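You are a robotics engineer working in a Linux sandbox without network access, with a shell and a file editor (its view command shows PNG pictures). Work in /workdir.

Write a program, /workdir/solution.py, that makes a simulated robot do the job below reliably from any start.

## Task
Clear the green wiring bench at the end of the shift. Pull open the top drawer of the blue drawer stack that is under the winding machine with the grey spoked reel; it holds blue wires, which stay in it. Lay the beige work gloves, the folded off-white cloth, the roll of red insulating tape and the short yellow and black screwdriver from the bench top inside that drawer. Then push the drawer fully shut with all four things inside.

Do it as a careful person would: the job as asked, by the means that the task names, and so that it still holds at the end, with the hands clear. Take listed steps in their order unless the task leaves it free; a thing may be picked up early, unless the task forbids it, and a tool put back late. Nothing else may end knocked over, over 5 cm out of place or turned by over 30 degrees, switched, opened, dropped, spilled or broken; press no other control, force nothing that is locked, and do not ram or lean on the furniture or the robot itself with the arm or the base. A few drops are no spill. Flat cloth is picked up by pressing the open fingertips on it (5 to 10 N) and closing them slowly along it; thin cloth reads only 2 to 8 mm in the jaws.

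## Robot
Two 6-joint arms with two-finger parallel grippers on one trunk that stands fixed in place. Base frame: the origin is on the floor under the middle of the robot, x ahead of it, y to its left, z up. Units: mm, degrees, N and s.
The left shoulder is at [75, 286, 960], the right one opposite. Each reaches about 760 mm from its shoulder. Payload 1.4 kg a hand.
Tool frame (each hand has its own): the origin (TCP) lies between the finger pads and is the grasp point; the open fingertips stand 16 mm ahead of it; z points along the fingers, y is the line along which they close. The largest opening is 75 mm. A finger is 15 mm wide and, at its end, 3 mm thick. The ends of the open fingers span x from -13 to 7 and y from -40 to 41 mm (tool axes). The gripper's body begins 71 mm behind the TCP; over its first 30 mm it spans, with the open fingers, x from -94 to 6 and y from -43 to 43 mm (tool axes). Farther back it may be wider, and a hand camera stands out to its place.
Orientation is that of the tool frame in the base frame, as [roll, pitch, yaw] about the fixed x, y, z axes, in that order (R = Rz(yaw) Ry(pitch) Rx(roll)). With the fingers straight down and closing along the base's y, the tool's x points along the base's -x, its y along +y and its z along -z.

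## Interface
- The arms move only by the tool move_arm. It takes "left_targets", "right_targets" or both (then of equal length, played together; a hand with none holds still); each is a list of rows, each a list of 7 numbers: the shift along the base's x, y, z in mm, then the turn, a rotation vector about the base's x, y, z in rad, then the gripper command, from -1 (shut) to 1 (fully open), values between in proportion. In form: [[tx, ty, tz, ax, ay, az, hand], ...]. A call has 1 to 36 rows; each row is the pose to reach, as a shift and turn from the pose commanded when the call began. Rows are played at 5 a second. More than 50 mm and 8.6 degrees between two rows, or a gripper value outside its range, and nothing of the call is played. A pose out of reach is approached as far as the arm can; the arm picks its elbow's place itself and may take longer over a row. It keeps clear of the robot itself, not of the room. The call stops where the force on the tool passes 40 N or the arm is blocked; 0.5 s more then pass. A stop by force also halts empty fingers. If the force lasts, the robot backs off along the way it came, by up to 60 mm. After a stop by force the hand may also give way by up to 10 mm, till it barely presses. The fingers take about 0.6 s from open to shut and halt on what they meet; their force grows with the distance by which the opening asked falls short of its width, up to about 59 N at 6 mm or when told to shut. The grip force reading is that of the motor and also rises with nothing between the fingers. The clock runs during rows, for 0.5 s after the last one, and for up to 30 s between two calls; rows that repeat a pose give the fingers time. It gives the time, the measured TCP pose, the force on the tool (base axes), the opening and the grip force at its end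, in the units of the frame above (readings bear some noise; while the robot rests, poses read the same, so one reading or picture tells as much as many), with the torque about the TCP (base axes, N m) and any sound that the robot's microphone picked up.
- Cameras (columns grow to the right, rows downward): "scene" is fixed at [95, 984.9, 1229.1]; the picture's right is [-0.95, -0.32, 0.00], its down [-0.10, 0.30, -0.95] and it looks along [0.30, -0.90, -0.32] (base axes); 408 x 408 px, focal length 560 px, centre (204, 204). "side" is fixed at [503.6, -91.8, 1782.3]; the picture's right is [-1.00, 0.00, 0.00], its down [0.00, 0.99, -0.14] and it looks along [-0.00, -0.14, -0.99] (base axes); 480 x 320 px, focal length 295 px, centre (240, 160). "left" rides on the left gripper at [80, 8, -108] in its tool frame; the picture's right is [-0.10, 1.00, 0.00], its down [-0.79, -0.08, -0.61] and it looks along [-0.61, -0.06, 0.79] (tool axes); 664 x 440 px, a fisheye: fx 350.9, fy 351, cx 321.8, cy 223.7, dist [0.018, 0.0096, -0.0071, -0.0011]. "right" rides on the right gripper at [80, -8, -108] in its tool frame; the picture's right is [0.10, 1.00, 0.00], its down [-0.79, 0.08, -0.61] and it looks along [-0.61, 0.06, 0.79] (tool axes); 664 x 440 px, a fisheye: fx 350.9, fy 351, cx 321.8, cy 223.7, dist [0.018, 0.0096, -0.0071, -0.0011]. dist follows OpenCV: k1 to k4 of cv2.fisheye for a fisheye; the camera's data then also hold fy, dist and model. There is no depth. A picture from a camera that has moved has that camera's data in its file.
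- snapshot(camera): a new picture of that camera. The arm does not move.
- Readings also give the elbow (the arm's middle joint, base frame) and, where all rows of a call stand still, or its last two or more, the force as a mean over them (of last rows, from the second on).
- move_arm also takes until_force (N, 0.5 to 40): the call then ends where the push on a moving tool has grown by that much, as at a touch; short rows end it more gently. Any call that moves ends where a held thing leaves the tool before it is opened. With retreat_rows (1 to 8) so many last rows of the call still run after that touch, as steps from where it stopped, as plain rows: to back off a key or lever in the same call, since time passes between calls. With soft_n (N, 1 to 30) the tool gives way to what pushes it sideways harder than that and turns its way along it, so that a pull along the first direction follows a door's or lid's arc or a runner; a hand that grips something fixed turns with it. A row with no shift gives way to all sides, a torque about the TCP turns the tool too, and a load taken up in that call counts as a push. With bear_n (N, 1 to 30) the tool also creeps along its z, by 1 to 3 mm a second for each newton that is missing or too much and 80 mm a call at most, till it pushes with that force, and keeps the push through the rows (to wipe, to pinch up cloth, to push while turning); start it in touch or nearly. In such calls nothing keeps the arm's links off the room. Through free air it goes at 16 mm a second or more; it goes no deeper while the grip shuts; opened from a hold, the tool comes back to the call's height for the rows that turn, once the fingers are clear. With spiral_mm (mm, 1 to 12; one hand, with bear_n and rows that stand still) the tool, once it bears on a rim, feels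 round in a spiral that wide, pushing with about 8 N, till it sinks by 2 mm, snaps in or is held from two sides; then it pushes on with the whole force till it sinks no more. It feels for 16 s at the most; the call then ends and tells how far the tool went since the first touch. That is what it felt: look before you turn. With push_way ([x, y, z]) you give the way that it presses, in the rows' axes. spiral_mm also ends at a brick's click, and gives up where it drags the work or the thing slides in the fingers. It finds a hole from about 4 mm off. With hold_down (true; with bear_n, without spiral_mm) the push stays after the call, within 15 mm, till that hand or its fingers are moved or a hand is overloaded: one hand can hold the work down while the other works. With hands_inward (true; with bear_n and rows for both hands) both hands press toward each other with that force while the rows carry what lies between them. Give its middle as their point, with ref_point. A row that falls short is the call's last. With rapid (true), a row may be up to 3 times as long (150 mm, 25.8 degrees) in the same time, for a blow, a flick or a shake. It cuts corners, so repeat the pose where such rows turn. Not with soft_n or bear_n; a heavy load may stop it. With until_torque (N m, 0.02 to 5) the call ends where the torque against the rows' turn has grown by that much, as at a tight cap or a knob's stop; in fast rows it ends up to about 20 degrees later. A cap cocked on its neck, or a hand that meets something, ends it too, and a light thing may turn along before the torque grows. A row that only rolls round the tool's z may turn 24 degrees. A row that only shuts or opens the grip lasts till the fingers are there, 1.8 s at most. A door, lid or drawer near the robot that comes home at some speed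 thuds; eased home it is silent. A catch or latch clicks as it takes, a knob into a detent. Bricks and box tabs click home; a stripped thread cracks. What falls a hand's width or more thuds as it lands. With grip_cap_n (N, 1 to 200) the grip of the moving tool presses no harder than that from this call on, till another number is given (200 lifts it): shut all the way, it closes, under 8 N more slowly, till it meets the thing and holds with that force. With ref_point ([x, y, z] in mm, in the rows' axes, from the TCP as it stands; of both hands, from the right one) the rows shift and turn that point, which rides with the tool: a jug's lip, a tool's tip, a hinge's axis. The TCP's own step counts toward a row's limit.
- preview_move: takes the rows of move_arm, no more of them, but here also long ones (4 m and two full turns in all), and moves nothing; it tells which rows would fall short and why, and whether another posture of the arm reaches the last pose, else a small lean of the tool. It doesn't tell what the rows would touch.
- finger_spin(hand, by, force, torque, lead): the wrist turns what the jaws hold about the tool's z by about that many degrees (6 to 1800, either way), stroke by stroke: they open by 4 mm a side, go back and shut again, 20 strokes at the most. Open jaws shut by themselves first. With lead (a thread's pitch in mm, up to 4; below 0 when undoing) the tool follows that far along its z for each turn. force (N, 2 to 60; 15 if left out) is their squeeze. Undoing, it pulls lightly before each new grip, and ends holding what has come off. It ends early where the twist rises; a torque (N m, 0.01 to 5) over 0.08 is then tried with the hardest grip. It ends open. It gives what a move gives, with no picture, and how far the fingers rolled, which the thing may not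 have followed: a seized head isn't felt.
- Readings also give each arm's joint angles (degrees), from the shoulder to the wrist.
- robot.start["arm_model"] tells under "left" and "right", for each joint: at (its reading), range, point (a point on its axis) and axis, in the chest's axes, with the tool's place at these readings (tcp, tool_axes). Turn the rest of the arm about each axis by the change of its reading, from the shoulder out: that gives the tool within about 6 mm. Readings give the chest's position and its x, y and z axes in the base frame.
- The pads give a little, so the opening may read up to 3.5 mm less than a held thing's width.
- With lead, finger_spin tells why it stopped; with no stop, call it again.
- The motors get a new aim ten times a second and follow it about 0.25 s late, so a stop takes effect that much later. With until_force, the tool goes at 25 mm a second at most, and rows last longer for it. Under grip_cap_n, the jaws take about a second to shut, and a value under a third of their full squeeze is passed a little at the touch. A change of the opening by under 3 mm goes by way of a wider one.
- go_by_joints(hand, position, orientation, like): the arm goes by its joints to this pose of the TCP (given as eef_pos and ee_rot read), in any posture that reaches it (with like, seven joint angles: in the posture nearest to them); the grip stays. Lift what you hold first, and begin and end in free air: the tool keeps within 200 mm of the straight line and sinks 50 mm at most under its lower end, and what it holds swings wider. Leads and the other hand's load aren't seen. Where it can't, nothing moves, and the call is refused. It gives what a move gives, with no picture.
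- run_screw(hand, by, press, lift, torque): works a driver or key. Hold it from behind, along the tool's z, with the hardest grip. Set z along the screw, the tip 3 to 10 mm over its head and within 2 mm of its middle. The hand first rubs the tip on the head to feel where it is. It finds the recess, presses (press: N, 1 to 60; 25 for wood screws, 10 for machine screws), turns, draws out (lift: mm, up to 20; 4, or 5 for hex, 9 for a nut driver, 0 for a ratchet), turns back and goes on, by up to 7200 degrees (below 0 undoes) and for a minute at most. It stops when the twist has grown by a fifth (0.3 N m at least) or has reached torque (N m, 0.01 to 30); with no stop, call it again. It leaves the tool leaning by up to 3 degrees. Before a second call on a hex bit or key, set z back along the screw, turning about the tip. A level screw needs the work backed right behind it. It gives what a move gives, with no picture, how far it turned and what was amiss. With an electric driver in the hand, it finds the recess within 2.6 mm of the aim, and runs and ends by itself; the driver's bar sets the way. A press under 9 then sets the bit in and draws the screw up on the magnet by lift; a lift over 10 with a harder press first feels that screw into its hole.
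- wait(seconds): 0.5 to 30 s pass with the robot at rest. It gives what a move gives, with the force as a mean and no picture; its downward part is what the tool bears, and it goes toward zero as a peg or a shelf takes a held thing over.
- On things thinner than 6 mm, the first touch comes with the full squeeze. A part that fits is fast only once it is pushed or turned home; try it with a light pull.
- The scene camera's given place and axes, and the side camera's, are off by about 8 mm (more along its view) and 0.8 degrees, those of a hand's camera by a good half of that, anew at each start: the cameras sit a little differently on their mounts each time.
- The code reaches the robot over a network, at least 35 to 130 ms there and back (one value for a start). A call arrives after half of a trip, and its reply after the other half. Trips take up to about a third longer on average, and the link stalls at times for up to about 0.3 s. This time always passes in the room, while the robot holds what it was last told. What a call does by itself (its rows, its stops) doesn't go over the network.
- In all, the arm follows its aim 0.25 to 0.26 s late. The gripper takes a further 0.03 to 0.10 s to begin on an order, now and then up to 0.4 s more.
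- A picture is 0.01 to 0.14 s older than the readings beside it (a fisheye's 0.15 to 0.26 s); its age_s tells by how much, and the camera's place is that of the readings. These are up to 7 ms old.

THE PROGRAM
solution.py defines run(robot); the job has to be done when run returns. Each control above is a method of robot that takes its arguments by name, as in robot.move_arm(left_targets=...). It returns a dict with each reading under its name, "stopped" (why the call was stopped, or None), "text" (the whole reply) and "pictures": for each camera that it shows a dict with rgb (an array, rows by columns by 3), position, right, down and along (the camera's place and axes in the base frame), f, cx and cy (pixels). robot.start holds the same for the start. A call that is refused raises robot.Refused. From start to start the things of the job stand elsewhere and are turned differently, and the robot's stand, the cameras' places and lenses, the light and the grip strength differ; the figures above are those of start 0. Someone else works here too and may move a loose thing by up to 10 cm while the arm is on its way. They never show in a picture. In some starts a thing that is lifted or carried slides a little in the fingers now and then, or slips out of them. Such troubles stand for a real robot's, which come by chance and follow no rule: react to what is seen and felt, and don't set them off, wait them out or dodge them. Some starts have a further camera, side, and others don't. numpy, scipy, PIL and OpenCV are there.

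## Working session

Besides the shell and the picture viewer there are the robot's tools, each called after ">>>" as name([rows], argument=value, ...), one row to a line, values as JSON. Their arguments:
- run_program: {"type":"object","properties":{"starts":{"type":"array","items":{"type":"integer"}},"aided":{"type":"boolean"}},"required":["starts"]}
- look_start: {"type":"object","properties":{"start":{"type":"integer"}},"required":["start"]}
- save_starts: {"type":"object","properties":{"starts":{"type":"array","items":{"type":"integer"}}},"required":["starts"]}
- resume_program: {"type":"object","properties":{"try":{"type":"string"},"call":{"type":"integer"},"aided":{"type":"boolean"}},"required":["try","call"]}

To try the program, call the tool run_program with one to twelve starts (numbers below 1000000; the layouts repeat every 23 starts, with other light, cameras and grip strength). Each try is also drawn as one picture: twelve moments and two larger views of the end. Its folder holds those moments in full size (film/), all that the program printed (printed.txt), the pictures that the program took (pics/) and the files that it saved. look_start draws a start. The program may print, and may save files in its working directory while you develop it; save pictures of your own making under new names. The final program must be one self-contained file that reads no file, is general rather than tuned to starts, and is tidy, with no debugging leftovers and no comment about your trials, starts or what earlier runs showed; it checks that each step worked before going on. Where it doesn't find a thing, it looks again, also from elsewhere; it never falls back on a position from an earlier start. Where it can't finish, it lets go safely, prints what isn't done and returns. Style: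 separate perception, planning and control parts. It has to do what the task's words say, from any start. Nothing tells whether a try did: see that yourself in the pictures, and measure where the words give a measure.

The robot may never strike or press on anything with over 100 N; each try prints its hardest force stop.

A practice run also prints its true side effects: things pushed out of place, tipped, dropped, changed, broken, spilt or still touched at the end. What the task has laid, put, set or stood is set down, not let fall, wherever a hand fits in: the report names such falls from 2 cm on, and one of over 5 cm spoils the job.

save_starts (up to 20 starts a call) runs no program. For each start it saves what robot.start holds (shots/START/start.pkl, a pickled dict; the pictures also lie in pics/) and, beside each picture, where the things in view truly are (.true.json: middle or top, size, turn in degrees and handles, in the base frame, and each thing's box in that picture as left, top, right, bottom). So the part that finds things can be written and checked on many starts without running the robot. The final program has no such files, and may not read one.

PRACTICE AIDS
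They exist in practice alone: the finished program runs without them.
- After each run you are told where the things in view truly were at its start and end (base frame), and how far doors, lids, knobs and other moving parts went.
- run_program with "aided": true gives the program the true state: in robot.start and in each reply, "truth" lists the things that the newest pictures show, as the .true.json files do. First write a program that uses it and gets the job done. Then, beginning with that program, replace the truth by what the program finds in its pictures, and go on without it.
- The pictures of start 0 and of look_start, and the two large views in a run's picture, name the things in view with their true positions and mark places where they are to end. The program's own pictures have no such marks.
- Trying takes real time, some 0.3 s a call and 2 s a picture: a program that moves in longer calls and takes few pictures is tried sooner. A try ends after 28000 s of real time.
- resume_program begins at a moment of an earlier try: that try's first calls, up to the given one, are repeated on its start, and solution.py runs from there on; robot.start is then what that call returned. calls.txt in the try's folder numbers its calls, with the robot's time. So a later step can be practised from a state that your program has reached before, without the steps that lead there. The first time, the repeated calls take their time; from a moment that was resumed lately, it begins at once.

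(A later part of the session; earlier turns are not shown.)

>>> run_program(starts=[230,231,232,233,234,235,236,237,238,239,240,241], aided=false)

```text
start 230: the program ran to its end; ended at 380 s after 224 calls; force stops 0; side effects: none; picture: runs/023_start230/film.png
truly, at the start (base frame, mm): blue wire drawer middle [768.0, -145.0, 641.0], slid to 0.0 (shut 0.0, open 400.0); work gloves middle [486.0, -228.0, 813.0], turned 45.0 degrees; wiping cloth middle [530.0, -503.0, 803.0], its own corners [[530.0, -595.0, 801.0], [535.0, -592.0, 803.0], [531.0, -589.0, 804.0], [526.0, -590.0, 806.0]], 27% lying open; insulating tape middle [696.0, -55.0, 809.0], turned 153.0 degrees; stubby screwdriver middle [305.0, -414.0, 816.0], turned 176.0 degrees; terminal crimper power switch middle [316.0, -599.0, 1030.0], turned to 0.0 degrees (shut 0.0, open 90.0); terminal crimper ram middle [345.0, -670.0, 925.0], slid to -0.0 (shut 0.0, open 22.0)
truly, at the end (base frame, mm): blue wire drawer middle [767.0, -145.0, 641.0], slid to 0.6 (shut 0.0, open 400.0); work gloves middle [901.0, -191.0, 632.0], turned 41.0 degrees; wiping cloth middle [807.0, -188.0, 634.0], its own corners [[763.0, -104.0, 612.0], [777.0, -135.0, 606.0], [845.0, -206.0, 606.0], [832.0, -215.0, 606.0]], 22% lying open; insulating tape middle [726.0, -275.0, 614.0], turned 109.0 degrees; stubby screwdriver middle [776.0, -348.0, 621.0], turned -43.0 degrees; terminal crimper crimp button middle [270.0, -652.0, 1035.0], slid to -0.0 (shut 0.0, open 4.0); terminal crimper power switch middle [316.0, -599.0, 1030.0], turned to 0.0 degrees (shut 0.0, open 90.0); terminal crimper ram middle [345.0, -670.0, 925.0], slid to -0.0 (shut 0.0, open 22.0); motor wire middle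 [-24.0, -752.0, 807.0], turned -135.0 degrees; motor wire middle [-1.0, -773.0, 807.0], turned -132.0 degrees; motor wire middle [19.0, -793.0, 807.0], turned -137.0 degrees; wire tray middle [7.0, -785.0, 807.0], turned -135.0 degrees; motor wire middle [40.0, -817.0, 807.0], turned -138.0 degrees; fume extractor power switch middle [153.0, -946.0, 858.0], turned to 0.0 degrees (shut 0.0, open 90.0)
truly, parts that move: blue wire drawer slides from 0 (shut) to 400 (open) mm: 0 at the start, 0 to 375.1 on the way, 0.6 at the end; terminal crimper power switch turns from 0 (shut) to 90 (open) degrees: 0 at the start, 0 to 0 on the way, 0 at the end; terminal crimper ram slides from 0 (shut) to 22 (open) mm: -0 at the start, -0 to -0 on the way, -0 at the end; fume extractor power switch turns from 0 (shut) to 90 (open) degrees: 0 at the start, 0 to 0 on the way, 0 at the end; lead coiler zero button slides from 0 (shut) to 4 (open) mm: -0 at the start, -0 to -0 on the way, -0 at the end; gland drawer slides from 0 (shut) to 400 (open) mm: 0 at the start, 0 to 0 on the way, 0 at the end; bearing heater start button slides from 0 (shut) to 4 (open) mm: -0 at the start, -0 to -0 on the way, -0 at the end; solder drawer slides from 0 (shut) to 400 (open) mm: 0 at the start, 0 to 0 on the way, 0 at the end
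The bench is cleared and the drawer is shut.

start 231: the program ran to its end; ended at 382 s after 226 calls; force stops 0; side effects: none; picture: runs/023_start231/film.png
truly, at the start (base frame, mm): blue wire drawer middle [768.0, -216.0, 641.0], slid to 0.0 (shut 0.0, open 400.0); work gloves middle [486.0, -298.0, 813.0], turned 45.0 degrees; wiping cloth middle [530.0, -573.0, 803.0], its own corners [[530.0, -666.0, 801.0], [535.0, -662.0, 803.0], [531.0, -660.0, 804.0], [526.0, -660.0, 806.0]], 27% lying open; insulating tape middle [750.0, -129.0, 809.0], turned -122.0 degrees; stubby screwdriver middle [366.0, -508.0, 816.0], turned -68.0 degrees; terminal crimper power switch middle [316.0, -670.0, 1030.0], turned to 0.0 degrees (shut 0.0, open 90.0)
truly, at the end (base frame, mm): blue wire drawer middle [767.0, -216.0, 641.0], slid to 0.5 (shut 0.0, open 400.0); work gloves middle [897.0, -258.0, 632.0], turned 42.0 degrees; wiping cloth middle [857.0, -210.0, 636.0], its own corners [[855.0, -116.0, 606.0], [862.0, -128.0, 606.0], [822.0, -192.0, 606.0], [811.0, -192.0, 606.0]], 23% lying open; insulating tape middle [719.0, -344.0, 614.0], turned -180.0 degrees; stubby screwdriver middle [782.0, -412.0, 621.0], turned -67.0 degrees; terminal crimper power switch middle [316.0, -670.0, 1030.0], turned to 0.0 degrees (shut 0.0, open 90.0); terminal crimper crimp button middle [270.0, -723.0, 1035.0], slid to -0.0 (shut 0.0, open 4.0); terminal crimper ram middle [345.0, -741.0, 925.0], slid to -0.0 (shut 0.0, open 22.0); motor wire middle [-24.0, -823.0, 807.0], turned -135.0 degrees; motor wire middle [-1.0, -844.0, 807.0], turned -132.0 degrees; motor wire middle [19.0, -864.0, 807.0], turned -137.0 degrees; wire tray middle [7.0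, -856.0, 807.0], turned -135.0 degrees; motor wire middle [40.0, -888.0, 807.0], turned -138.0 degrees
truly, parts that move: blue wire drawer slides from 0 (shut) to 400 (open) mm: 0 at the start, 0 to 376.3 on the way, 0.5 at the end; terminal crimper power switch turns from 0 (shut) to 90 (open) degrees: 0 at the start, 0 to 0 on the way, 0 at the end; terminal crimper crimp button slides from 0 (shut) to 4 (open) mm: -0 at the start, -0 to -0 on the way, -0 at the end; terminal crimper ram slides from 0 (shut) to 22 (open) mm: -0 at the start, -0 to -0 on the way, -0 at the end; lead coiler zero button slides from 0 (shut) to 4 (open) mm: -0 at the start, -0 to -0 on the way, -0 at the end; gland drawer slides from 0 (shut) to 400 (open) mm: 0 at the start, 0 to 0 on the way, 0 at the end; bearing heater power switch turns from 0 (shut) to 90 (open) degrees: 0 at the start, 0 to 0 on the way, 0 at the end; lead coiler crank turns from 0 (shut) to 360 (open) degrees: 0 at the start, 0 to 0 on the way, 0 at the end
The bench is cleared and the drawer is shut.

start 232: the program ran to its end; ended at 515 s after 322 calls; force stops 0; side effects: none; picture: runs/023_start232/film.png
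truly, at the start (base frame, mm): blue wire drawer middle [745.0, 190.0, 641.0], slid to 0.0 (shut 0.0, open 400.0); work gloves middle [604.0, -67.0, 813.0], turned 90.0 degrees; wiping cloth middle [830.0, -230.0, 803.0], its own corners [[896.0, -296.0, 801.0], [897.0, -290.0, 803.0], [893.0, -290.0, 804.0], [889.0, -294.0, 806.0]], 27% lying open; insulating tape middle [610.0, 212.0, 809.0], turned -60.0 degrees; stubby screwdriver middle [628.0, -319.0, 816.0], turned 124.0 degrees
truly, at the end (base frame, mm): blue wire drawer middle [745.0, 190.0, 641.0], slid to 0.0 (shut 0.0, open 400.0); work gloves middle [855.0, 244.0, 632.0], turned 87.0 degrees; wiping cloth middle [827.0, 176.0, 662.0], its own corners [[867.0, 223.0, 660.0], [865.0, 196.0, 656.0], [862.0, 185.0, 658.0], [819.0, 179.0, 643.0]], 15% lying open; insulating tape middle [800.0, 43.0, 614.0], turned -96.0 degrees; stubby screwdriver middle [807.0, 98.0, 617.0], turned 157.0 degrees
truly, parts that move: blue wire drawer slides from 0 (shut) to 400 (open) mm: 0 at the start, 0 to 372.6 on the way, 0 at the end; lead coiler zero button slides from 0 (shut) to 4 (open) mm: -0 at the start, -0 to -0 on the way, -0 at the end; gland drawer slides from 0 (shut) to 400 (open) mm: 0 at the start, 0 to 0 on the way, 0 at the end; bearing heater power switch turns from 0 (shut) to 90 (open) degrees: 0 at the start, 0 to 0 on the way, 0 at the end; solder drawer slides from 0 (shut) to 400 (open) mm: 0 at the start, 0 to 0 on the way, 0 at the end; bearing heater start button slides from 0 (shut) to 4 (open) mm: -0 at the start, -0 to -0 on the way, -0 at the end; lead coiler crank turns from 0 (shut) to 360 (open) degrees: 0 at the start, 0 to 0 on the way, 0 at the end; terminal crimper power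 switch turns from 0 (shut) to 90 (open) degrees: 0 at the start, 0 to 0 on the way, 0 at the end
the cloth is out of reach
the tape has moved
the screwdriver slipped from the fingers
The bench is cleared and the drawer is shut.

start 233: the program ran to its end; ended at 367 s after 212 calls; force stops 0; side effects: none; picture: runs/023_start233/film.png
truly, at the start (base frame, mm): blue wire drawer middle [661.0, -252.0, 641.0], slid to 0.0 (shut 0.0, open 400.0); work gloves middle [380.0, -334.0, 813.0], turned 45.0 degrees; wiping cloth middle [424.0, -609.0, 803.0], its own corners [[424.0, -702.0, 801.0], [429.0, -698.0, 803.0], [425.0, -695.0, 804.0], [420.0, -696.0, 806.0]], 27% lying open; insulating tape middle [624.0, -151.0, 809.0], turned 13.0 degrees; stubby screwdriver middle [284.0, -525.0, 816.0], turned 2.0 degrees; lead coiler zero button middle [652.0, -313.0, 870.0], slid to -0.0 (shut 0.0, open 4.0)
truly, at the end (base frame, mm): blue wire drawer middle [661.0, -252.0, 641.0], slid to 0.0 (shut 0.0, open 400.0); work gloves middle [763.0, -345.0, 632.0], turned 40.0 degrees; wiping cloth middle [680.0, -284.0, 622.0], its own corners [[692.0, -318.0, 618.0], [657.0, -319.0, 606.0], [636.0, -219.0, 606.0], [691.0, -284.0, 612.0]], 20% lying open; insulating tape middle [742.0, -262.0, 633.0], turned 3.0 degrees; stubby screwdriver middle [586.0, -370.0, 621.0], turned 43.0 degrees; terminal crimper power switch middle [210.0, -705.0, 1030.0], turned to 0.0 degrees (shut 0.0, open 90.0); terminal crimper ram middle [239.0, -776.0, 925.0], slid to -0.0 (shut 0.0, open 22.0)
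truly, parts that move: blue wire drawer slides from 0 (shut) to 400 (open) mm: 0 at the start, 0 to 347.8 on the way, 0 at the end; lead coiler zero button slides from 0 (shut) to 4 (open) mm: -0 at the start, -0 to -0 on the way, -0 at the end; terminal crimper ram slides from 0 (shut) to 22 (open) mm: -0 at the start, -0 to -0 on the way, -0 at the end; gland drawer slides from 0 (shut) to 400 (open) mm: 0 at the start, 0 to 0 on the way, 0 at the end; bearing heater power switch turns from 0 (shut) to 90 (open) degrees: 0 at the start, 0 to 0 on the way, 0 at the end; bearing heater start button slides from 0 (shut) to 4 (open) mm: -0 at the start, -0 to -0 on the way, -0 at the end; lead coiler crank turns from 0 (shut) to 360 (open) degrees: 0 at the start, 0 to 0 on the way, 0 at the end; solder drawer slides from 0 (shut) to 400 (open) mm: 0 at the start, 0 to 0 on the way, 0 at the end
the tape did not get down to the drawer's floor
the screwdriver has moved
The bench is cleared and the drawer is shut.

start 234: the program ran to its end; ended at 380 s after 226 calls; force stops 0; side effects: none; picture: runs/023_start234/film.png
truly, at the start (base frame, mm): blue wire drawer middle [732.0, -181.0, 641.0], slid to 0.0 (shut 0.0, open 400.0); work gloves middle [450.0, -263.0, 813.0], turned 45.0 degrees; wiping cloth middle [495.0, -538.0, 803.0], its own corners [[494.0, -631.0, 801.0], [499.0, -627.0, 803.0], [496.0, -625.0, 804.0], [491.0, -625.0, 806.0]], 27% lying open; insulating tape middle [622.0, -122.0, 809.0], turned -18.0 degrees; stubby screwdriver middle [286.0, -466.0, 816.0], turned 171.0 degrees; terminal crimper power switch middle [281.0, -634.0, 1030.0], turned to 0.0 degrees (shut 0.0, open 90.0)
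truly, at the end (base frame, mm): blue wire drawer middle [731.0, -180.0, 641.0], slid to 1.0 (shut 0.0, open 400.0); work gloves middle [846.0, -218.0, 634.0], turned 40.0 degrees; wiping cloth middle [798.0, -201.0, 646.0], its own corners [[756.0, -160.0, 606.0], [756.0, -171.0, 606.0], [768.0, -174.0, 609.0], [762.0, -174.0, 608.0]], 18% lying open; insulating tape middle [678.0, -320.0, 614.0], turned -80.0 degrees; stubby screwdriver middle [738.0, -377.0, 619.0], turned -50.0 degrees; terminal crimper power switch middle [281.0, -634.0, 1030.0], turned to 0.0 degrees (shut 0.0, open 90.0); terminal crimper ram middle [310.0, -706.0, 925.0], slid to -0.0 (shut 0.0, open 22.0); motor wire middle [-59.0, -788.0, 807.0], turned -135.0 degrees; motor wire middle [-37.0, -808.0, 807.0], turned -132.0 degrees; motor wire middle [-16.0, -828.0, 807.0], turned -137.0 degrees; wire tray middle [-28.0, -820.0, 807.0], turned -135.0 degrees; motor wire middle [5.0, -853.0, 807.0], turned -138.0 degrees
truly, parts that move: blue wire drawer slides from 0 (shut) to 400 (open) mm: 0 at the start, 0 to 373.8 on the way, 1 at the end; terminal crimper power switch turns from 0 (shut) to 90 (open) degrees: 0 at the start, 0 to 0 on the way, 0 at the end; terminal crimper ram slides from 0 (shut) to 22 (open) mm: -0 at the start, -0 to -0 on the way, -0 at the end; gland drawer slides from 0 (shut) to 400 (open) mm: 0 at the start, 0 to 0 on the way, 0 at the end; lead coiler zero button slides from 0 (shut) to 4 (open) mm: -0 at the start, -0 to -0 on the way, -0 at the end; solder drawer slides from 0 (shut) to 400 (open) mm: 0 at the start, 0 to 0 on the way, 0 at the end; terminal crimper crimp button slides from 0 (shut) to 4 (open) mm: -0 at the start, -0 to -0 on the way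, -0 at the end; lead coiler crank turns from 0 (shut) to 360 (open) degrees: 0 at the start, 0 to 0 on the way, 0 at the end
the screwdriver slipped from the fingers
The bench is cleared and the drawer is shut.

start 235: the program ran to its end; ended at 356 s after 227 calls; force stops 0; side effects: none; picture: runs/023_start235/film.png
truly, at the start (base frame, mm): blue wire drawer middle [732.0, -181.0, 641.0], slid to 0.0 (shut 0.0, open 400.0); work gloves middle [450.0, -263.0, 813.0], turned 45.0 degrees; wiping cloth middle [495.0, -538.0, 803.0], its own corners [[494.0, -631.0, 801.0], [499.0, -627.0, 803.0], [496.0, -625.0, 804.0], [491.0, -625.0, 806.0]], 27% lying open; insulating tape middle [701.0, -139.0, 809.0], turned 28.0 degrees; stubby screwdriver middle [258.0, -449.0, 816.0], turned -147.0 degrees; terminal crimper power switch middle [281.0, -634.0, 1030.0], turned to 0.0 degrees (shut 0.0, open 90.0); lead coiler zero button middle [723.0, -242.0, 870.0], slid to -0.0 (shut 0.0, open 4.0)
truly, at the end (base frame, mm): blue wire drawer middle [732.0, -180.0, 641.0], slid to 0.9 (shut 0.0, open 400.0); work gloves middle [863.0, -237.0, 632.0], turned 37.0 degrees; wiping cloth middle [805.0, -184.0, 633.0], its own corners [[795.0, -128.0, 606.0], [799.0, -142.0, 606.0], [787.0, -113.0, 606.0], [777.0, -125.0, 606.0]], 21% lying open; insulating tape middle [694.0, -297.0, 614.0], turned -14.0 degrees; stubby screwdriver middle [723.0, -363.0, 621.0], turned 148.0 degrees; terminal crimper power switch middle [281.0, -634.0, 1030.0], turned to 0.0 degrees (shut 0.0, open 90.0); terminal crimper crimp button middle [235.0, -687.0, 1035.0], slid to -0.0 (shut 0.0, open 4.0); terminal crimper ram middle [310.0, -706.0, 925.0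], slid to -0.0 (shut 0.0, open 22.0); motor wire middle [-59.0, -788.0, 807.0], turned -135.0 degrees; motor wire middle [-37.0, -808.0, 807.0], turned -132.0 degrees; motor wire middle [-16.0, -828.0, 807.0], turned -137.0 degrees; wire tray middle [-28.0, -820.0, 807.0], turned -135.0 degrees; motor wire middle [5.0, -853.0, 807.0], turned -138.0 degrees
truly, parts that move: blue wire drawer slides from 0 (shut) to 400 (open) mm: 0 at the start, 0 to 372.2 on the way, 0.9 at the end; terminal crimper power switch turns from 0 (shut) to 90 (open) degrees: 0 at the start, 0 to 0 on the way, 0 at the end; lead coiler zero button slides from 0 (shut) to 4 (open) mm: -0 at the start, -0 to -0 on the way, -0 at the end; terminal crimper ram slides from 0 (shut) to 22 (open) mm: -0 at the start, -0 to -0 on the way, -0 at the end; gland drawer slides from 0 (shut) to 400 (open) mm: 0 at the start, 0 to 0 on the way, 0 at the end; bearing heater power switch turns from 0 (shut) to 90 (open) degrees: 0 at the start, 0 to 0 on the way, 0 at the end; bearing heater start button slides from 0 (shut) to 4 (open) mm: -0 at the start, -0 to -0 on the way, -0 at the end; solder drawer slides from 0 (shut) to 400 (open) mm: 0 at the start, 0 to 0 on the way, 0 at the end
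The bench is cleared and the drawer is shut.

start 236: the program ran to its end; ended at 421 s after 246 calls; force stops 0; side effects: none; picture: runs/023_start236/film.png
truly, at the start (base frame, mm): blue wire drawer middle [803.0, -181.0, 641.0], slid to 0.0 (shut 0.0, open 400.0); work gloves middle [521.0, -263.0, 813.0], turned 45.0 degrees; wiping cloth middle [566.0, -538.0, 803.0], its own corners [[565.0, -631.0, 801.0], [570.0, -627.0, 803.0], [567.0, -625.0, 804.0], [562.0, -625.0, 806.0]], 27% lying open; insulating tape middle [790.0, -52.0, 809.0], turned -33.0 degrees; stubby screwdriver middle [343.0, -442.0, 816.0], turned -135.0 degrees; terminal crimper power switch middle [351.0, -634.0, 1030.0], turned to 0.0 degrees (shut 0.0, open 90.0)
truly, at the end (base frame, mm): blue wire drawer middle [802.0, -180.0, 641.0], slid to 1.9 (shut 0.0, open 400.0); work gloves middle [930.0, -230.0, 632.0], turned 38.0 degrees; wiping cloth middle [838.0, -195.0, 627.0], its own corners [[863.0, -104.0, 608.0], [852.0, -111.0, 606.0], [823.0, -195.0, 606.0], [808.0, -194.0, 606.0]], 22% lying open; insulating tape middle [749.0, -304.0, 614.0], turned -74.0 degrees; stubby screwdriver middle [788.0, -361.0, 621.0], turned 155.0 degrees; terminal crimper crimp button middle [305.0, -687.0, 1035.0], slid to -0.0 (shut 0.0, open 4.0); terminal crimper power switch middle [351.0, -634.0, 1030.0], turned to 0.0 degrees (shut 0.0, open 90.0); terminal crimper ram middle [380.0, -706.0, 925.0], slid to -0.0 (shut 0.0, open 22.0); motor wire middle [12.0, -788.0, 807.0], turned -135.0 degrees; motor wire middle [34.0, -808.0, 807.0], turned -132.0 degrees; wire tray middle [42.0, -820.0, 807.0], turned -135.0 degrees; motor wire middle [54.0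, -828.0, 807.0], turned -137.0 degrees; motor wire middle [75.0, -853.0, 807.0], turned -138.0 degrees
truly, parts that move: blue wire drawer slides from 0 (shut) to 400 (open) mm: 0 at the start, 0 to 372.1 on the way, 1.9 at the end; terminal crimper power switch turns from 0 (shut) to 90 (open) degrees: 0 at the start, 0 to 0 on the way, 0 at the end; terminal crimper crimp button slides from 0 (shut) to 4 (open) mm: -0 at the start, -0 to -0 on the way, -0 at the end; terminal crimper ram slides from 0 (shut) to 22 (open) mm: -0 at the start, -0 to -0 on the way, -0 at the end; lead coiler zero button slides from 0 (shut) to 4 (open) mm: -0 at the start, -0 to -0 on the way, -0 at the end; gland drawer slides from 0 (shut) to 400 (open) mm: 0 at the start, 0 to 0 on the way, 0 at the end; bearing heater power switch turns from 0 (shut) to 90 (open) degrees: 0 at the start, 0 to 0 on the way, 0 at the end; lead coiler crank turns from 0 (shut) to 360 (open) degrees: 0 at the start, 0 to 0 on the way, 0 at the end
the drawer is not fully shut
The bench is cleared and the drawer is shut.

start 237: the program ran to its end; ended at 382 s after 229 calls; force stops 0; side effects: none; picture: runs/023_start237/film.png
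truly, at the start (base frame, mm): blue wire drawer middle [732.0, -181.0, 641.0], slid to 0.0 (shut 0.0, open 400.0); work gloves middle [450.0, -263.0, 813.0], turned 45.0 degrees; wiping cloth middle [495.0, -538.0, 803.0], its own corners [[494.0, -631.0, 801.0], [499.0, -627.0, 803.0], [496.0, -625.0, 804.0], [491.0, -625.0, 806.0]], 27% lying open; insulating tape middle [655.0, -76.0, 809.0], turned -163.0 degrees; stubby screwdriver middle [224.0, -477.0, 816.0], turned 138.0 degrees; terminal crimper power switch middle [281.0, -634.0, 1030.0], turned to 0.0 degrees (shut 0.0, open 90.0); terminal crimper crimp button middle [235.0, -687.0, 1035.0], slid to -0.0 (shut 0.0, open 4.0); terminal crimper ram middle [310.0, -706.0, 925.0], slid to -0.0 (shut 0.0, open 22.0)
truly, at the end (base frame, mm): blue wire drawer middle [731.0, -180.0, 641.0], slid to 1.1 (shut 0.0, open 400.0); work gloves middle [867.0, -231.0, 632.0], turned 38.0 degrees; wiping cloth middle [814.0, -179.0, 629.0], its own corners [[825.0, -88.0, 606.0], [822.0, -95.0, 607.0], [819.0, -100.0, 606.0], [809.0, -108.0, 607.0]], 22% lying open; insulating tape middle [694.0, -299.0, 614.0], turned 145.0 degrees; stubby screwdriver middle [707.0, -389.0, 621.0], turned -90.0 degrees; terminal crimper power switch middle [281.0, -634.0, 1030.0], turned to 0.0 degrees (shut 0.0, open 90.0); terminal crimper crimp button middle [235.0, -687.0, 1035.0], slid to -0.0 (shut 0.0, open 4.0); terminal crimper ram middle [310.0, -706.0, 925.0], slid to -0.0 (shut 0.0, open 22.0); motor wire middle [-59.0, -788.0, 807.0], turned -135.0 degrees; motor wire middle [-37.0, -808.0, 807.0], turned -132.0 degrees; motor wire middle [-16.0, -828.0, 807.0], turned -137.0 degrees; wire tray middle [-28.0,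 -820.0, 807.0], turned -135.0 degrees; motor wire middle [5.0, -853.0, 807.0], turned -138.0 degrees
truly, parts that move: blue wire drawer slides from 0 (shut) to 400 (open) mm: 0 at the start, 0 to 373.4 on the way, 1.1 at the end; terminal crimper power switch turns from 0 (shut) to 90 (open) degrees: 0 at the start, 0 to 0 on the way, 0 at the end; terminal crimper crimp button slides from 0 (shut) to 4 (open) mm: -0 at the start, -0 to -0 on the way, -0 at the end; terminal crimper ram slides from 0 (shut) to 22 (open) mm: -0 at the start, -0 to -0 on the way, -0 at the end; lead coiler zero button slides from 0 (shut) to 4 (open) mm: -0 at the start, -0 to -0 on the way, -0 at the end; gland drawer slides from 0 (shut) to 400 (open) mm: 0 at the start, 0 to 0 on the way, 0 at the end; bearing heater power switch turns from 0 (shut) to 90 (open) degrees: 0 at the start, 0 to 0 on the way, 0 at the end; lead coiler crank turns from 0 (shut) to 360 (open) degrees: 0 at the start, 0 to 0 on the way, 0 at the end
The bench is cleared and the drawer is shut.

start 238: the program ran to its end; ended at 367 s after 198 calls; force stops 0; side effects: none; picture: runs/023_start238/film.png
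truly, at the start (base frame, mm): blue wire drawer middle [662.0, -322.0, 641.0], slid to 0.0 (shut 0.0, open 400.0); work gloves middle [380.0, -404.0, 813.0], turned 45.0 degrees; wiping cloth middle [424.0, -679.0, 803.0], its own corners [[424.0, -772.0, 801.0], [429.0, -768.0, 803.0], [425.0, -766.0, 804.0], [420.0, -766.0, 806.0]], 27% lying open; insulating tape middle [616.0, -257.0, 809.0], turned -109.0 degrees; stubby screwdriver middle [198.0, -567.0, 816.0], turned 22.0 degrees; terminal crimper power switch middle [210.0, -776.0, 1030.0], turned to 0.0 degrees (shut 0.0, open 90.0)
truly, at the end (base frame, mm): blue wire drawer middle [661.0, -322.0, 641.0], slid to 0.6 (shut 0.0, open 400.0); work gloves middle [757.0, -414.0, 632.0], turned 42.0 degrees; wiping cloth middle [686.0, -341.0, 627.0], its own corners [[649.0, -430.0, 606.0], [629.0, -312.0, 606.0], [729.0, -358.0, 625.0], [693.0, -354.0, 606.0]], 26% lying open; insulating tape middle [839.0, -238.0, 614.0], turned -70.0 degrees; stubby screwdriver middle [581.0, -449.0, 621.0], turned 59.0 degrees; terminal crimper power switch middle [210.0, -776.0, 1030.0], turned to 0.0 degrees (shut 0.0, open 90.0); terminal crimper crimp button middle [164.0, -829.0, 1035.0], slid to -0.0 (shut 0.0, open 4.0); terminal crimper ram middle [239.0, -847.0, 925.0], slid to -0.0 (shut 0.0, open 22.0)
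truly, parts that move: blue wire drawer slides from 0 (shut) to 400 (open) mm: 0 at the start, 0 to 349.2 on the way, 0.6 at the end; terminal crimper power switch turns from 0 (shut) to 90 (open) degrees: 0 at the start, 0 to 0 on the way, 0 at the end; terminal crimper crimp button slides from 0 (shut) to 4 (open) mm: -0 at the start, -0 to -0 on the way, -0 at the end; terminal crimper ram slides from 0 (shut) to 22 (open) mm: -0 at the start, -0 to -0 on the way, -0 at the end; lead coiler zero button slides from 0 (shut) to 4 (open) mm: -0 at the start, -0 to -0 on the way, -0 at the end; gland drawer slides from 0 (shut) to 400 (open) mm: 0 at the start, 0 to 0 on the way, 0 at the end; solder drawer slides from 0 (shut) to 400 (open) mm: 0 at the start, 0 to 0 on the way, 0 at the end; lead coiler crank turns from 0 (shut) to 360 (open) degrees: 0 at the start, 0 to 0 on the way, 0 at the end
The bench is cleared and the drawer is shut.

start 239: the program ran to its end; ended at 371 s after 232 calls; force stops 0; side effects: none; picture: runs/023_start239/film.png
truly, at the start (base frame, mm): blue wire drawer middle [803.0, -181.0, 641.0], slid to 0.0 (shut 0.0, open 400.0); work gloves middle [521.0, -263.0, 813.0], turned 45.0 degrees; wiping cloth middle [566.0, -538.0, 803.0], its own corners [[565.0, -631.0, 801.0], [570.0, -627.0, 803.0], [567.0, -625.0, 804.0], [562.0, -625.0, 806.0]], 27% lying open; insulating tape middle [751.0, -69.0, 809.0], turned 11.0 degrees; stubby screwdriver middle [349.0, -424.0, 816.0], turned -178.0 degrees; terminal crimper power switch middle [351.0, -634.0, 1030.0], turned to 0.0 degrees (shut 0.0, open 90.0)
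truly, at the end (base frame, mm): blue wire drawer middle [803.0, -181.0, 641.0], slid to 0.3 (shut 0.0, open 400.0); work gloves middle [926.0, -221.0, 634.0], turned 40.0 degrees; wiping cloth middle [854.0, -214.0, 641.0], its own corners [[837.0, -161.0, 606.0], [826.0, -191.0, 606.0], [814.0, -183.0, 606.0], [807.0, -184.0, 606.0]], 20% lying open; insulating tape middle [764.0, -320.0, 614.0], turned -37.0 degrees; stubby screwdriver middle [806.0, -356.0, 628.0], turned 135.0 degrees; terminal crimper crimp button middle [305.0, -687.0, 1035.0], slid to -0.0 (shut 0.0, open 4.0); terminal crimper power switch middle [351.0, -634.0, 1030.0], turned to 0.0 degrees (shut 0.0, open 90.0); motor wire middle [12.0, -788.0, 807.0], turned -135.0 degrees; motor wire middle [34.0, -808.0, 807.0], turned -132.0 degrees; motor wire middle [54.0, -828.0, 807.0], turned -137.0 degrees; wire tray middle [42.0, -820.0, 807.0], turned -135.0 degrees; motor wire middle [75.0, -853.0, 807.0], turned -138.0 degrees
truly, parts that move: blue wire drawer slides from 0 (shut) to 400 (open) mm: 0 at the start, 0 to 373.7 on the way, 0.3 at the end; terminal crimper power switch turns from 0 (shut) to 90 (open) degrees: 0 at the start, 0 to 0 on the way, 0 at the end; terminal crimper crimp button slides from 0 (shut) to 4 (open) mm: -0 at the start, -0 to -0 on the way, -0 at the end; terminal crimper ram slides from 0 (shut) to 22 (open) mm: -0 at the start, -0 to -0 on the way, -0 at the end; lead coiler zero button slides from 0 (shut) to 4 (open) mm: -0 at the start, -0 to -0 on the way, -0 at the end; gland drawer slides from 0 (shut) to 400 (open) mm: 0 at the start, 0 to 0 on the way, 0 at the end; bearing heater power switch turns from 0 (shut) to 90 (open) degrees: 0 at the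 start, 0 to 0 on the way, 0 at the end; lead coiler crank turns from 0 (shut) to 360 (open) degrees: 0 at the start, 0 to 0 on the way, 0 at the end
The bench is cleared and the drawer is shut.

start 240: the program ran to its end; ended at 348 s after 201 calls; force stops 0; side effects: line red tape was dropped, not set down; insulating tape was let fall 25 cm into its place; picture: runs/023_start240/film.png
truly, at the start (base frame, mm): blue wire drawer middle [732.0, -181.0, 641.0], slid to 0.0 (shut 0.0, open 400.0); work gloves middle [450.0, -263.0, 813.0], turned 45.0 degrees; wiping cloth middle [495.0, -538.0, 803.0], its own corners [[494.0, -631.0, 801.0], [499.0, -627.0, 803.0], [496.0, -625.0, 804.0], [491.0, -625.0, 806.0]], 27% lying open; insulating tape middle [667.0, -180.0, 809.0], turned -129.0 degrees; stubby screwdriver middle [295.0, -413.0, 816.0], turned 88.0 degrees; terminal crimper power switch middle [281.0, -634.0, 1030.0], turned to 0.0 degrees (shut 0.0, open 90.0); lead coiler zero button middle [723.0, -242.0, 870.0], slid to -0.0 (shut 0.0, open 4.0)
truly, at the end (base frame, mm): blue wire drawer middle [732.0, -180.0, 641.0], slid to 0.8 (shut 0.0, open 400.0); work gloves middle [862.0, -237.0, 632.0], turned 33.0 degrees; wiping cloth middle [806.0, -178.0, 628.0], its own corners [[791.0, -89.0, 612.0], [798.0, -99.0, 606.0], [792.0, -109.0, 606.0], [778.0, -130.0, 606.0]], 23% lying open; insulating tape middle [675.0, -313.0, 614.0], turned -49.0 degrees; stubby screwdriver middle [698.0, -342.0, 639.0], turned 118.0 degrees; terminal crimper power switch middle [281.0, -634.0, 1030.0], turned to 0.0 degrees (shut 0.0, open 90.0); terminal crimper crimp button middle [235.0, -687.0, 1035.0], slid to -0.0 (shut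 0.0, open 4.0); terminal crimper ram middle [310.0, -706.0, 925.0], slid to -0.0 (shut 0.0, open 22.0); motor wire middle [-59.0, -788.0, 807.0], turned -135.0 degrees; motor wire middle [-37.0, -808.0, 807.0], turned -132.0 degrees; motor wire middle [-16.0, -828.0, 807.0], turned -137.0 degrees; wire tray middle [-28.0, -820.0, 807.0], turned -135.0 degrees; motor wire middle [5.0, -853.0, 807.0], turned -138.0 degrees
truly, parts that move: blue wire drawer slides from 0 (shut) to 400 (open) mm: 0 at the start, 0 to 369.9 on the way, 0.8 at the end; terminal crimper power switch turns from 0 (shut) to 90 (open) degrees: 0 at the start, 0 to 0 on the way, 0 at the end; lead coiler zero button slides from 0 (shut) to 4 (open) mm: -0 at the start, -0 to -0 on the way, -0 at the end; terminal crimper ram slides from 0 (shut) to 22 (open) mm: -0 at the start, -0 to -0 on the way, -0 at the end; gland drawer slides from 0 (shut) to 400 (open) mm: 0 at the start, 0 to 0 on the way, 0 at the end; bearing heater power switch turns from 0 (shut) to 90 (open) degrees: 0 at the start, 0 to 0 on the way, 0 at the end; lead coiler crank turns from 0 (shut) to 360 (open) degrees: 0 at the start, 0 to 0 on the way, 0 at the end; solder drawer slides from 0 (shut) to 400 (open) mm: 0 at the start, 0 to 0 on the way, 0 at the end
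the right arm was stopped: stopped in row 12 (right hand): the held thing left the tool; the commanded pose is now the measured one
the tape slipped from the fingers
The bench is cleared and the drawer is shut.

start 241: the program ran to its end; ended at 367 s after 219 calls; force stops 1, the hardest at 40 N; side effects: none; picture: runs/023_start241/film.png
truly, at the start (base frame, mm): blue wire drawer middle [803.0, -181.0, 641.0], slid to 0.0 (shut 0.0, open 400.0); work gloves middle [521.0, -263.0, 813.0], turned 45.0 degrees; wiping cloth middle [566.0, -538.0, 803.0], its own corners [[565.0, -631.0, 801.0], [570.0, -627.0, 803.0], [567.0, -625.0, 804.0], [562.0, -625.0, 806.0]], 27% lying open; insulating tape middle [737.0, -51.0, 809.0], turned -92.0 degrees; stubby screwdriver middle [458.0, -471.0, 816.0], turned -48.0 degrees; terminal crimper power switch middle [351.0, -634.0, 1030.0], turned to 0.0 degrees (shut 0.0, open 90.0)
truly, at the end (base frame, mm): blue wire drawer middle [803.0, -180.0, 641.0], slid to 0.5 (shut 0.0, open 400.0); work gloves middle [931.0, -230.0, 632.0], turned 40.0 degrees; wiping cloth middle [847.0, -196.0, 630.0], its own corners [[845.0, -163.0, 608.0], [842.0, -162.0, 606.0], [844.0, -188.0, 606.0], [826.0, -178.0, 607.0]], 22% lying open; insulating tape middle [748.0, -310.0, 614.0], turned -141.0 degrees; stubby screwdriver middle [828.0, -379.0, 621.0], turned -37.0 degrees; terminal crimper crimp button middle [305.0, -687.0, 1035.0], slid to -0.0 (shut 0.0, open 4.0); terminal crimper power switch middle [351.0, -634.0, 1030.0], turned to 0.0 degrees (shut 0.0, open 90.0); terminal crimper ram middle [380.0, -706.0, 925.0], slid to -0.0 (shut 0.0, open 22.0); motor wire middle [12.0, -788.0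, 807.0], turned -135.0 degrees; motor wire middle [34.0, -808.0, 807.0], turned -132.0 degrees; motor wire middle [54.0, -828.0, 807.0], turned -137.0 degrees; wire tray middle [42.0, -820.0, 807.0], turned -135.0 degrees; motor wire middle [75.0, -853.0, 807.0], turned -138.0 degrees
truly, parts that move: blue wire drawer slides from 0 (shut) to 400 (open) mm: 0 at the start, 0 to 375.6 on the way, 0.5 at the end; terminal crimper power switch turns from 0 (shut) to 90 (open) degrees: 0 at the start, 0 to 0 on the way, 0 at the end; terminal crimper ram slides from 0 (shut) to 22 (open) mm: -0 at the start, -0 to -0 on the way, -0 at the end; lead coiler zero button slides from 0 (shut) to 4 (open) mm: -0 at the start, -0 to -0 on the way, -0 at the end; gland drawer slides from 0 (shut) to 400 (open) mm: 0 at the start, 0 to 0 on the way, 0 at the end; solder drawer slides from 0 (shut) to 400 (open) mm: 0 at the start, 0 to 0 on the way, 0 at the end; lead coiler crank turns from 0 (shut) to 360 (open) degrees: 0 at the start, 0 to 0 on the way, 0 at the end; terminal crimper crimp button slides from 0 (shut) to 4 (open) mm: -0 at the start, -0 to -0 on the way, -0 at the end
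The bench is cleared and the drawer is shut.
```

```bash
cd /workdir; ls runs/023_start240 runs/023_start240/pics | head -60; sed -n 95,150p runs/023_start240/calls.txt | cut -c1-220
```

```text
runs/023_start240:
calls.txt
film
film.png
pics
printed.txt
solution.py

runs/023_start240/pics:
000_left.json
000_left.png
000_right.json
000_right.png
000_scene.json
000_scene.png
000_side.json
000_side.png
005_left.json
005_left.png
009_left.json
009_left.png
024_left.json
024_left.png
027_left.json
027_left.png
030_left.json
030_left.png
034_right.json
034_right.png
039_left.json
039_left.png
043_left.json
043_left.png
079_left.json
079_left.png
083_right.json
083_right.png
086_right.json
086_right.png
102_right.json
102_right.png
111_right.json
111_right.png
115_right.json
115_right.png
119_right.json
119_right.png
132_right.json
132_right.png
135_right.json
135_right.png
139_right.json
139_right.png
158_right.json
158_right.png
162_right.json
162_right.png
165_right.json
165_right.png
178_right.json
95 193.7 s move_arm
96 193.7 s snapshot
97 194.7 s move_arm
98 195.9 s move_arm
99 196.7 s move_arm
100 197.4 s move_arm
101 198.3 s move_arm
102 199.1 s move_arm
103 199.9 s move_arm
104 201.4 s move_arm
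105 202.8 s move_arm
106 206.1 s move_arm
107 207.9 s move_arm
108 208.0 s snapshot
109 213.0 s move_arm
110 213.1 s snapshot
111 215.3 s move_arm
112 216.1 s move_arm
113 216.9 s move_arm
114 217.0 s snapshot
115 218.0 s move_arm
116 218.8 s move_arm
117 219.6 s move_arm
118 220.8 s move_arm
119 221.6 s move_arm
120 222.3 s move_arm
121 223.1 s move_arm
122 223.9 s move_arm
123 224.7 s move_arm
124 227.3 s move_arm
125 229.1 s move_arm
126 232.2 s move_arm
127 233.8 s move_arm
128 235.2 s move_arm
129 237.8 s move_arm
130 239.0 s move_arm
131 239.0 s snapshot
132 248.6 s move_arm
133 250.9 s move_arm
134 251.0 s snapshot
135 253.4 s move_arm
136 254.2 s move_arm
137 254.3 s snapshot
138 255.4 s move_arm
139 256.2 s move_arm
140 257.4 s move_arm
141 258.2 s move_arm
142 259.0 s move_arm
143 259.8 s move_arm
144 260.6 s move_arm
145 261.3 s move_arm
146 264.1 s move_arm
147 265.9 s move_arm
148 269.9 s move_arm
149 269.9 s snapshot
150 270.9 s move_arm
```

View /workdir/runs/023_start240/film.png

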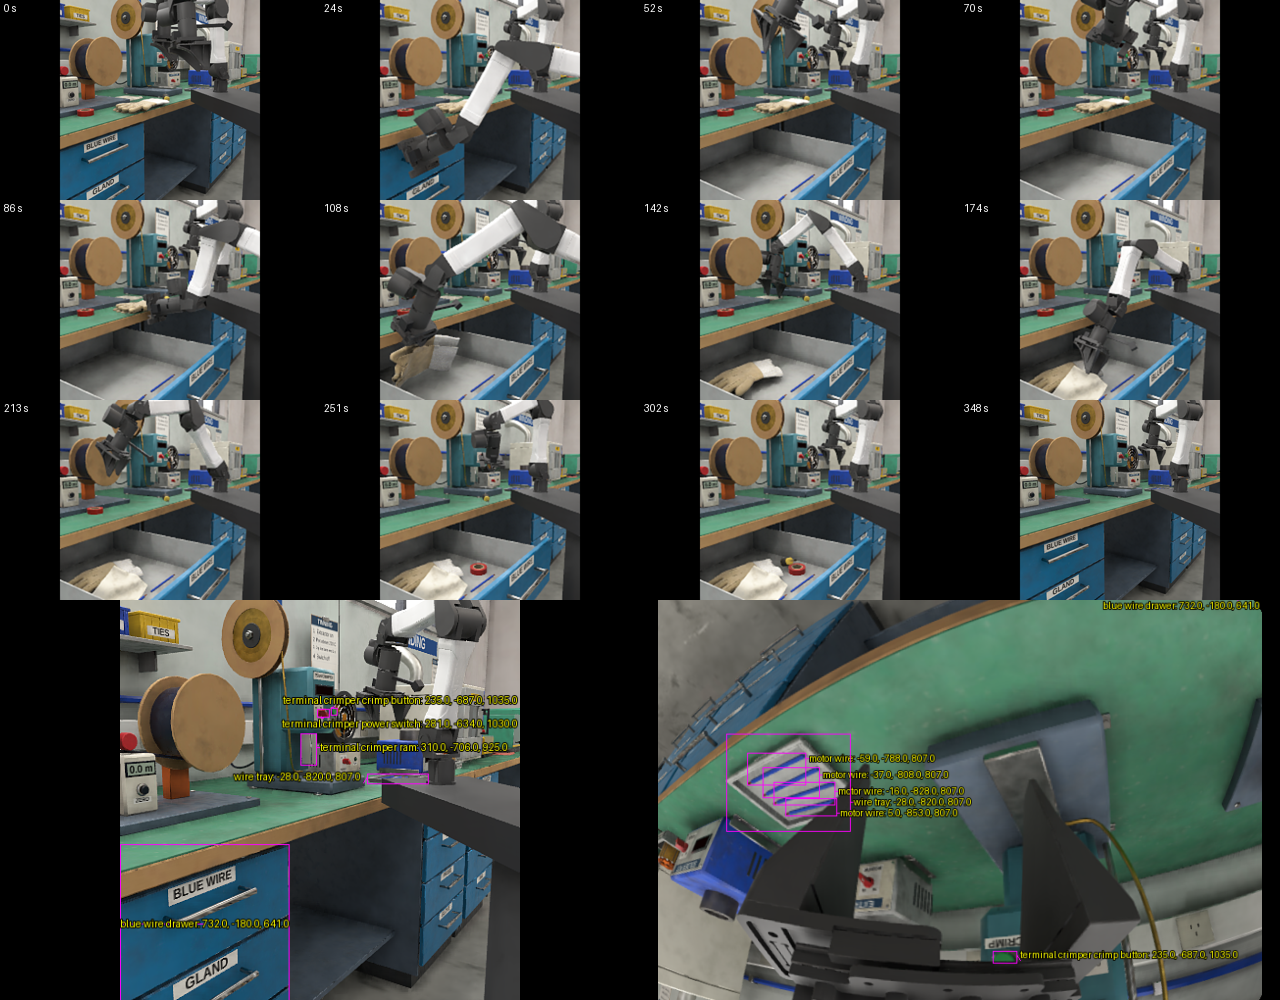

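```bash
cd /workdir; sh mk.sh src/x_dev.py; wc -l solution.py
```

```text
2100 solution.py
```

>>> run_program(starts=[240,236,241], aided=true)

```text
start 240: the program ran to its end; ended at 393 s after 221 calls; force stops 0; side effects: none; picture: runs/024_start240/film.png
truly, at the start (base frame, mm): blue wire drawer middle [732.0, -181.0, 641.0], slid to 0.0 (shut 0.0, open 400.0); work gloves middle [450.0, -263.0, 813.0], turned 45.0 degrees; wiping cloth middle [495.0, -538.0, 803.0], its own corners [[494.0, -631.0, 801.0], [499.0, -627.0, 803.0], [496.0, -625.0, 804.0], [491.0, -625.0, 806.0]], 27% lying open; insulating tape middle [667.0, -180.0, 809.0], turned -129.0 degrees; stubby screwdriver middle [295.0, -413.0, 816.0], turned 88.0 degrees; terminal crimper power switch middle [281.0, -634.0, 1030.0], turned to 0.0 degrees (shut 0.0, open 90.0); lead coiler zero button middle [723.0, -242.0, 870.0], slid to -0.0 (shut 0.0, open 4.0)
truly, at the end (base frame, mm): blue wire drawer middle [732.0, -180.0, 641.0], slid to 0.5 (shut 0.0, open 400.0); work gloves middle [862.0, -236.0, 632.0], turned 36.0 degrees; wiping cloth middle [813.0, -160.0, 629.0], its own corners [[759.0, -145.0, 612.0], [860.0, -154.0, 608.0], [781.0, -225.0, 637.0], [794.0, -122.0, 617.0]], 25% lying open; insulating tape middle [678.0, -290.0, 614.0], turned -157.0 degrees; stubby screwdriver middle [699.0, -342.0, 621.0], turned 41.0 degrees; terminal crimper power switch middle [281.0, -634.0, 1030.0], turned to 0.0 degrees (shut 0.0, open 90.0); terminal crimper crimp button middle [235.0, -687.0, 1035.0], slid to -0.0 (shut 0.0, open 4.0); terminal crimper ram middle [310.0, -706.0, 925.0], slid to -0.0 (shut 0.0, open 22.0); motor wire middle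 [-59.0, -788.0, 807.0], turned -135.0 degrees; motor wire middle [-37.0, -808.0, 807.0], turned -132.0 degrees; motor wire middle [-16.0, -828.0, 807.0], turned -137.0 degrees; wire tray middle [-28.0, -820.0, 807.0], turned -135.0 degrees; motor wire middle [5.0, -853.0, 807.0], turned -138.0 degrees
truly, parts that move: blue wire drawer slides from 0 (shut) to 400 (open) mm: 0 at the start, 0 to 369.5 on the way, 0.5 at the end; terminal crimper power switch turns from 0 (shut) to 90 (open) degrees: 0 at the start, 0 to 0 on the way, 0 at the end; lead coiler zero button slides from 0 (shut) to 4 (open) mm: -0 at the start, -0 to -0 on the way, -0 at the end; terminal crimper ram slides from 0 (shut) to 22 (open) mm: -0 at the start, -0 to -0 on the way, -0 at the end; gland drawer slides from 0 (shut) to 400 (open) mm: 0 at the start, 0 to 0 on the way, 0 at the end; bearing heater power switch turns from 0 (shut) to 90 (open) degrees: 0 at the start, 0 to 0 on the way, 0 at the end; lead coiler crank turns from 0 (shut) to 360 (open) degrees: 0 at the start, 0 to 0 on the way, 0 at the end; solder drawer slides from 0 (shut) to 400 (open) mm: 0 at the start, 0 to 0 on the way, 0 at the end
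! #213 378s l n2 d=[ 0.1 -3.2  0. ] p=[ 30.    0.6 722.3] F=[-3.7 11.7  6.9] o=11.8 g=27  heard:thud
The bench is cleared and the drawer is shut.
clock 392.6 calls 221

start 236: the program ran to its end; ended at 401 s after 230 calls; force stops 1, the hardest at 40 N; side effects: none; picture: runs/024_start236/film.png
truly, at the start (base frame, mm): blue wire drawer middle [803.0, -181.0, 641.0], slid to 0.0 (shut 0.0, open 400.0); work gloves middle [521.0, -263.0, 813.0], turned 45.0 degrees; wiping cloth middle [566.0, -538.0, 803.0], its own corners [[565.0, -631.0, 801.0], [570.0, -627.0, 803.0], [567.0, -625.0, 804.0], [562.0, -625.0, 806.0]], 27% lying open; insulating tape middle [790.0, -52.0, 809.0], turned -33.0 degrees; stubby screwdriver middle [343.0, -442.0, 816.0], turned -135.0 degrees; terminal crimper power switch middle [351.0, -634.0, 1030.0], turned to 0.0 degrees (shut 0.0, open 90.0)
truly, at the end (base frame, mm): blue wire drawer middle [803.0, -181.0, 641.0], slid to 0.4 (shut 0.0, open 400.0); work gloves middle [931.0, -228.0, 632.0], turned 41.0 degrees; wiping cloth middle [849.0, -199.0, 633.0], its own corners [[843.0, -137.0, 606.0], [835.0, -138.0, 606.0], [833.0, -150.0, 606.0], [824.0, -173.0, 607.0]], 18% lying open; insulating tape middle [750.0, -306.0, 614.0], turned -75.0 degrees; stubby screwdriver middle [793.0, -361.0, 621.0], turned 152.0 degrees; terminal crimper crimp button middle [305.0, -687.0, 1035.0], slid to -0.0 (shut 0.0, open 4.0); terminal crimper power switch middle [351.0, -634.0, 1030.0], turned to 0.0 degrees (shut 0.0, open 90.0); terminal crimper ram middle [380.0, -706.0, 925.0], slid to -0.0 (shut 0.0, open 22.0); motor wire middle [12.0, -788.0, 807.0], turned -135.0 degrees; motor wire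 middle [34.0, -808.0, 807.0], turned -132.0 degrees; motor wire middle [54.0, -828.0, 807.0], turned -137.0 degrees; wire tray middle [42.0, -820.0, 807.0], turned -135.0 degrees; motor wire middle [75.0, -853.0, 807.0], turned -138.0 degrees
truly, parts that move: blue wire drawer slides from 0 (shut) to 400 (open) mm: 0 at the start, 0 to 371.6 on the way, 0.4 at the end; terminal crimper power switch turns from 0 (shut) to 90 (open) degrees: 0 at the start, 0 to 0 on the way, 0 at the end; terminal crimper crimp button slides from 0 (shut) to 4 (open) mm: -0 at the start, -0 to -0 on the way, -0 at the end; terminal crimper ram slides from 0 (shut) to 22 (open) mm: -0 at the start, -0 to -0 on the way, -0 at the end; lead coiler zero button slides from 0 (shut) to 4 (open) mm: -0 at the start, -0 to -0 on the way, -0 at the end; gland drawer slides from 0 (shut) to 400 (open) mm: 0 at the start, 0 to 0 on the way, 0 at the end; bearing heater power switch turns from 0 (shut) to 90 (open) degrees: 0 at the start, 0 to 0 on the way, 0 at the end; lead coiler crank turns from 0 (shut) to 360 (open) degrees: 0 at the start, 0 to 0 on the way, 0 at the end
! #225 390s l n2 d=[-0.  -2.9  0. ] p=[-28.5 -12.8 687.7] F=[ 0.6 -1.3 -0.1] o=11.2 g=30 stopped in row 2 (left hand): the force on the tool passed its limit at 40 N (the readings
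The bench is cleared and the drawer is shut.
clock 401.4 calls 230

start 241: the program ran to its end; ended at 388 s after 224 calls; force stops 0; side effects: none; picture: runs/024_start241/film.png
truly, at the start (base frame, mm): blue wire drawer middle [803.0, -181.0, 641.0], slid to 0.0 (shut 0.0, open 400.0); work gloves middle [521.0, -263.0, 813.0], turned 45.0 degrees; wiping cloth middle [566.0, -538.0, 803.0], its own corners [[565.0, -631.0, 801.0], [570.0, -627.0, 803.0], [567.0, -625.0, 804.0], [562.0, -625.0, 806.0]], 27% lying open; insulating tape middle [737.0, -51.0, 809.0], turned -92.0 degrees; stubby screwdriver middle [458.0, -471.0, 816.0], turned -48.0 degrees; terminal crimper power switch middle [351.0, -634.0, 1030.0], turned to 0.0 degrees (shut 0.0, open 90.0)
truly, at the end (base frame, mm): blue wire drawer middle [802.0, -180.0, 641.0], slid to 0.7 (shut 0.0, open 400.0); work gloves middle [920.0, -217.0, 632.0], turned 43.0 degrees; wiping cloth middle [867.0, -203.0, 644.0], its own corners [[906.0, -232.0, 657.0], [908.0, -239.0, 661.0], [902.0, -238.0, 658.0], [901.0, -251.0, 662.0]], 20% lying open; insulating tape middle [751.0, -313.0, 614.0], turned -128.0 degrees; stubby screwdriver middle [831.0, -387.0, 621.0], turned -43.0 degrees; terminal crimper crimp button middle [305.0, -687.0, 1035.0], slid to -0.0 (shut 0.0, open 4.0); terminal crimper power switch middle [351.0, -634.0, 1030.0], turned to 0.0 degrees (shut 0.0, open 90.0); terminal crimper ram middle [380.0, -706.0, 925.0], slid to -0.0 (shut 0.0, open 22.0); motor wire middle [12.0, -788.0, 807.0], turned -135.0 degrees; motor wire middle [34.0, -808.0, 807.0], turned -132.0 degrees; motor wire middle [54.0, -828.0, 807.0], turned -137.0 degrees; wire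 tray middle [42.0, -820.0, 807.0], turned -135.0 degrees; motor wire middle [75.0, -853.0, 807.0], turned -138.0 degrees
truly, parts that move: blue wire drawer slides from 0 (shut) to 400 (open) mm: 0 at the start, 0 to 376.4 on the way, 0.7 at the end; terminal crimper power switch turns from 0 (shut) to 90 (open) degrees: 0 at the start, 0 to 0 on the way, 0 at the end; terminal crimper ram slides from 0 (shut) to 22 (open) mm: -0 at the start, -0 to -0 on the way, -0 at the end; lead coiler zero button slides from 0 (shut) to 4 (open) mm: -0 at the start, -0 to -0 on the way, -0 at the end; gland drawer slides from 0 (shut) to 400 (open) mm: 0 at the start, 0 to 0 on the way, 0 at the end; solder drawer slides from 0 (shut) to 400 (open) mm: 0 at the start, 0 to 0 on the way, 0 at the end; lead coiler crank turns from 0 (shut) to 360 (open) degrees: 0 at the start, 0 to 0 on the way, 0 at the end; terminal crimper crimp button slides from 0 (shut) to 4 (open) mm: -0 at the start, -0 to -0 on the way, -0 at the end
! #217 374s l n2 d=[ 0. -3.  0.] p=[  9.6  -2.8 706. ] F=[-5.7 19.4  8.9] o=11.5 g=27  heard:thud
The bench is cleared and the drawer is shut.
clock 387.7 calls 224
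```

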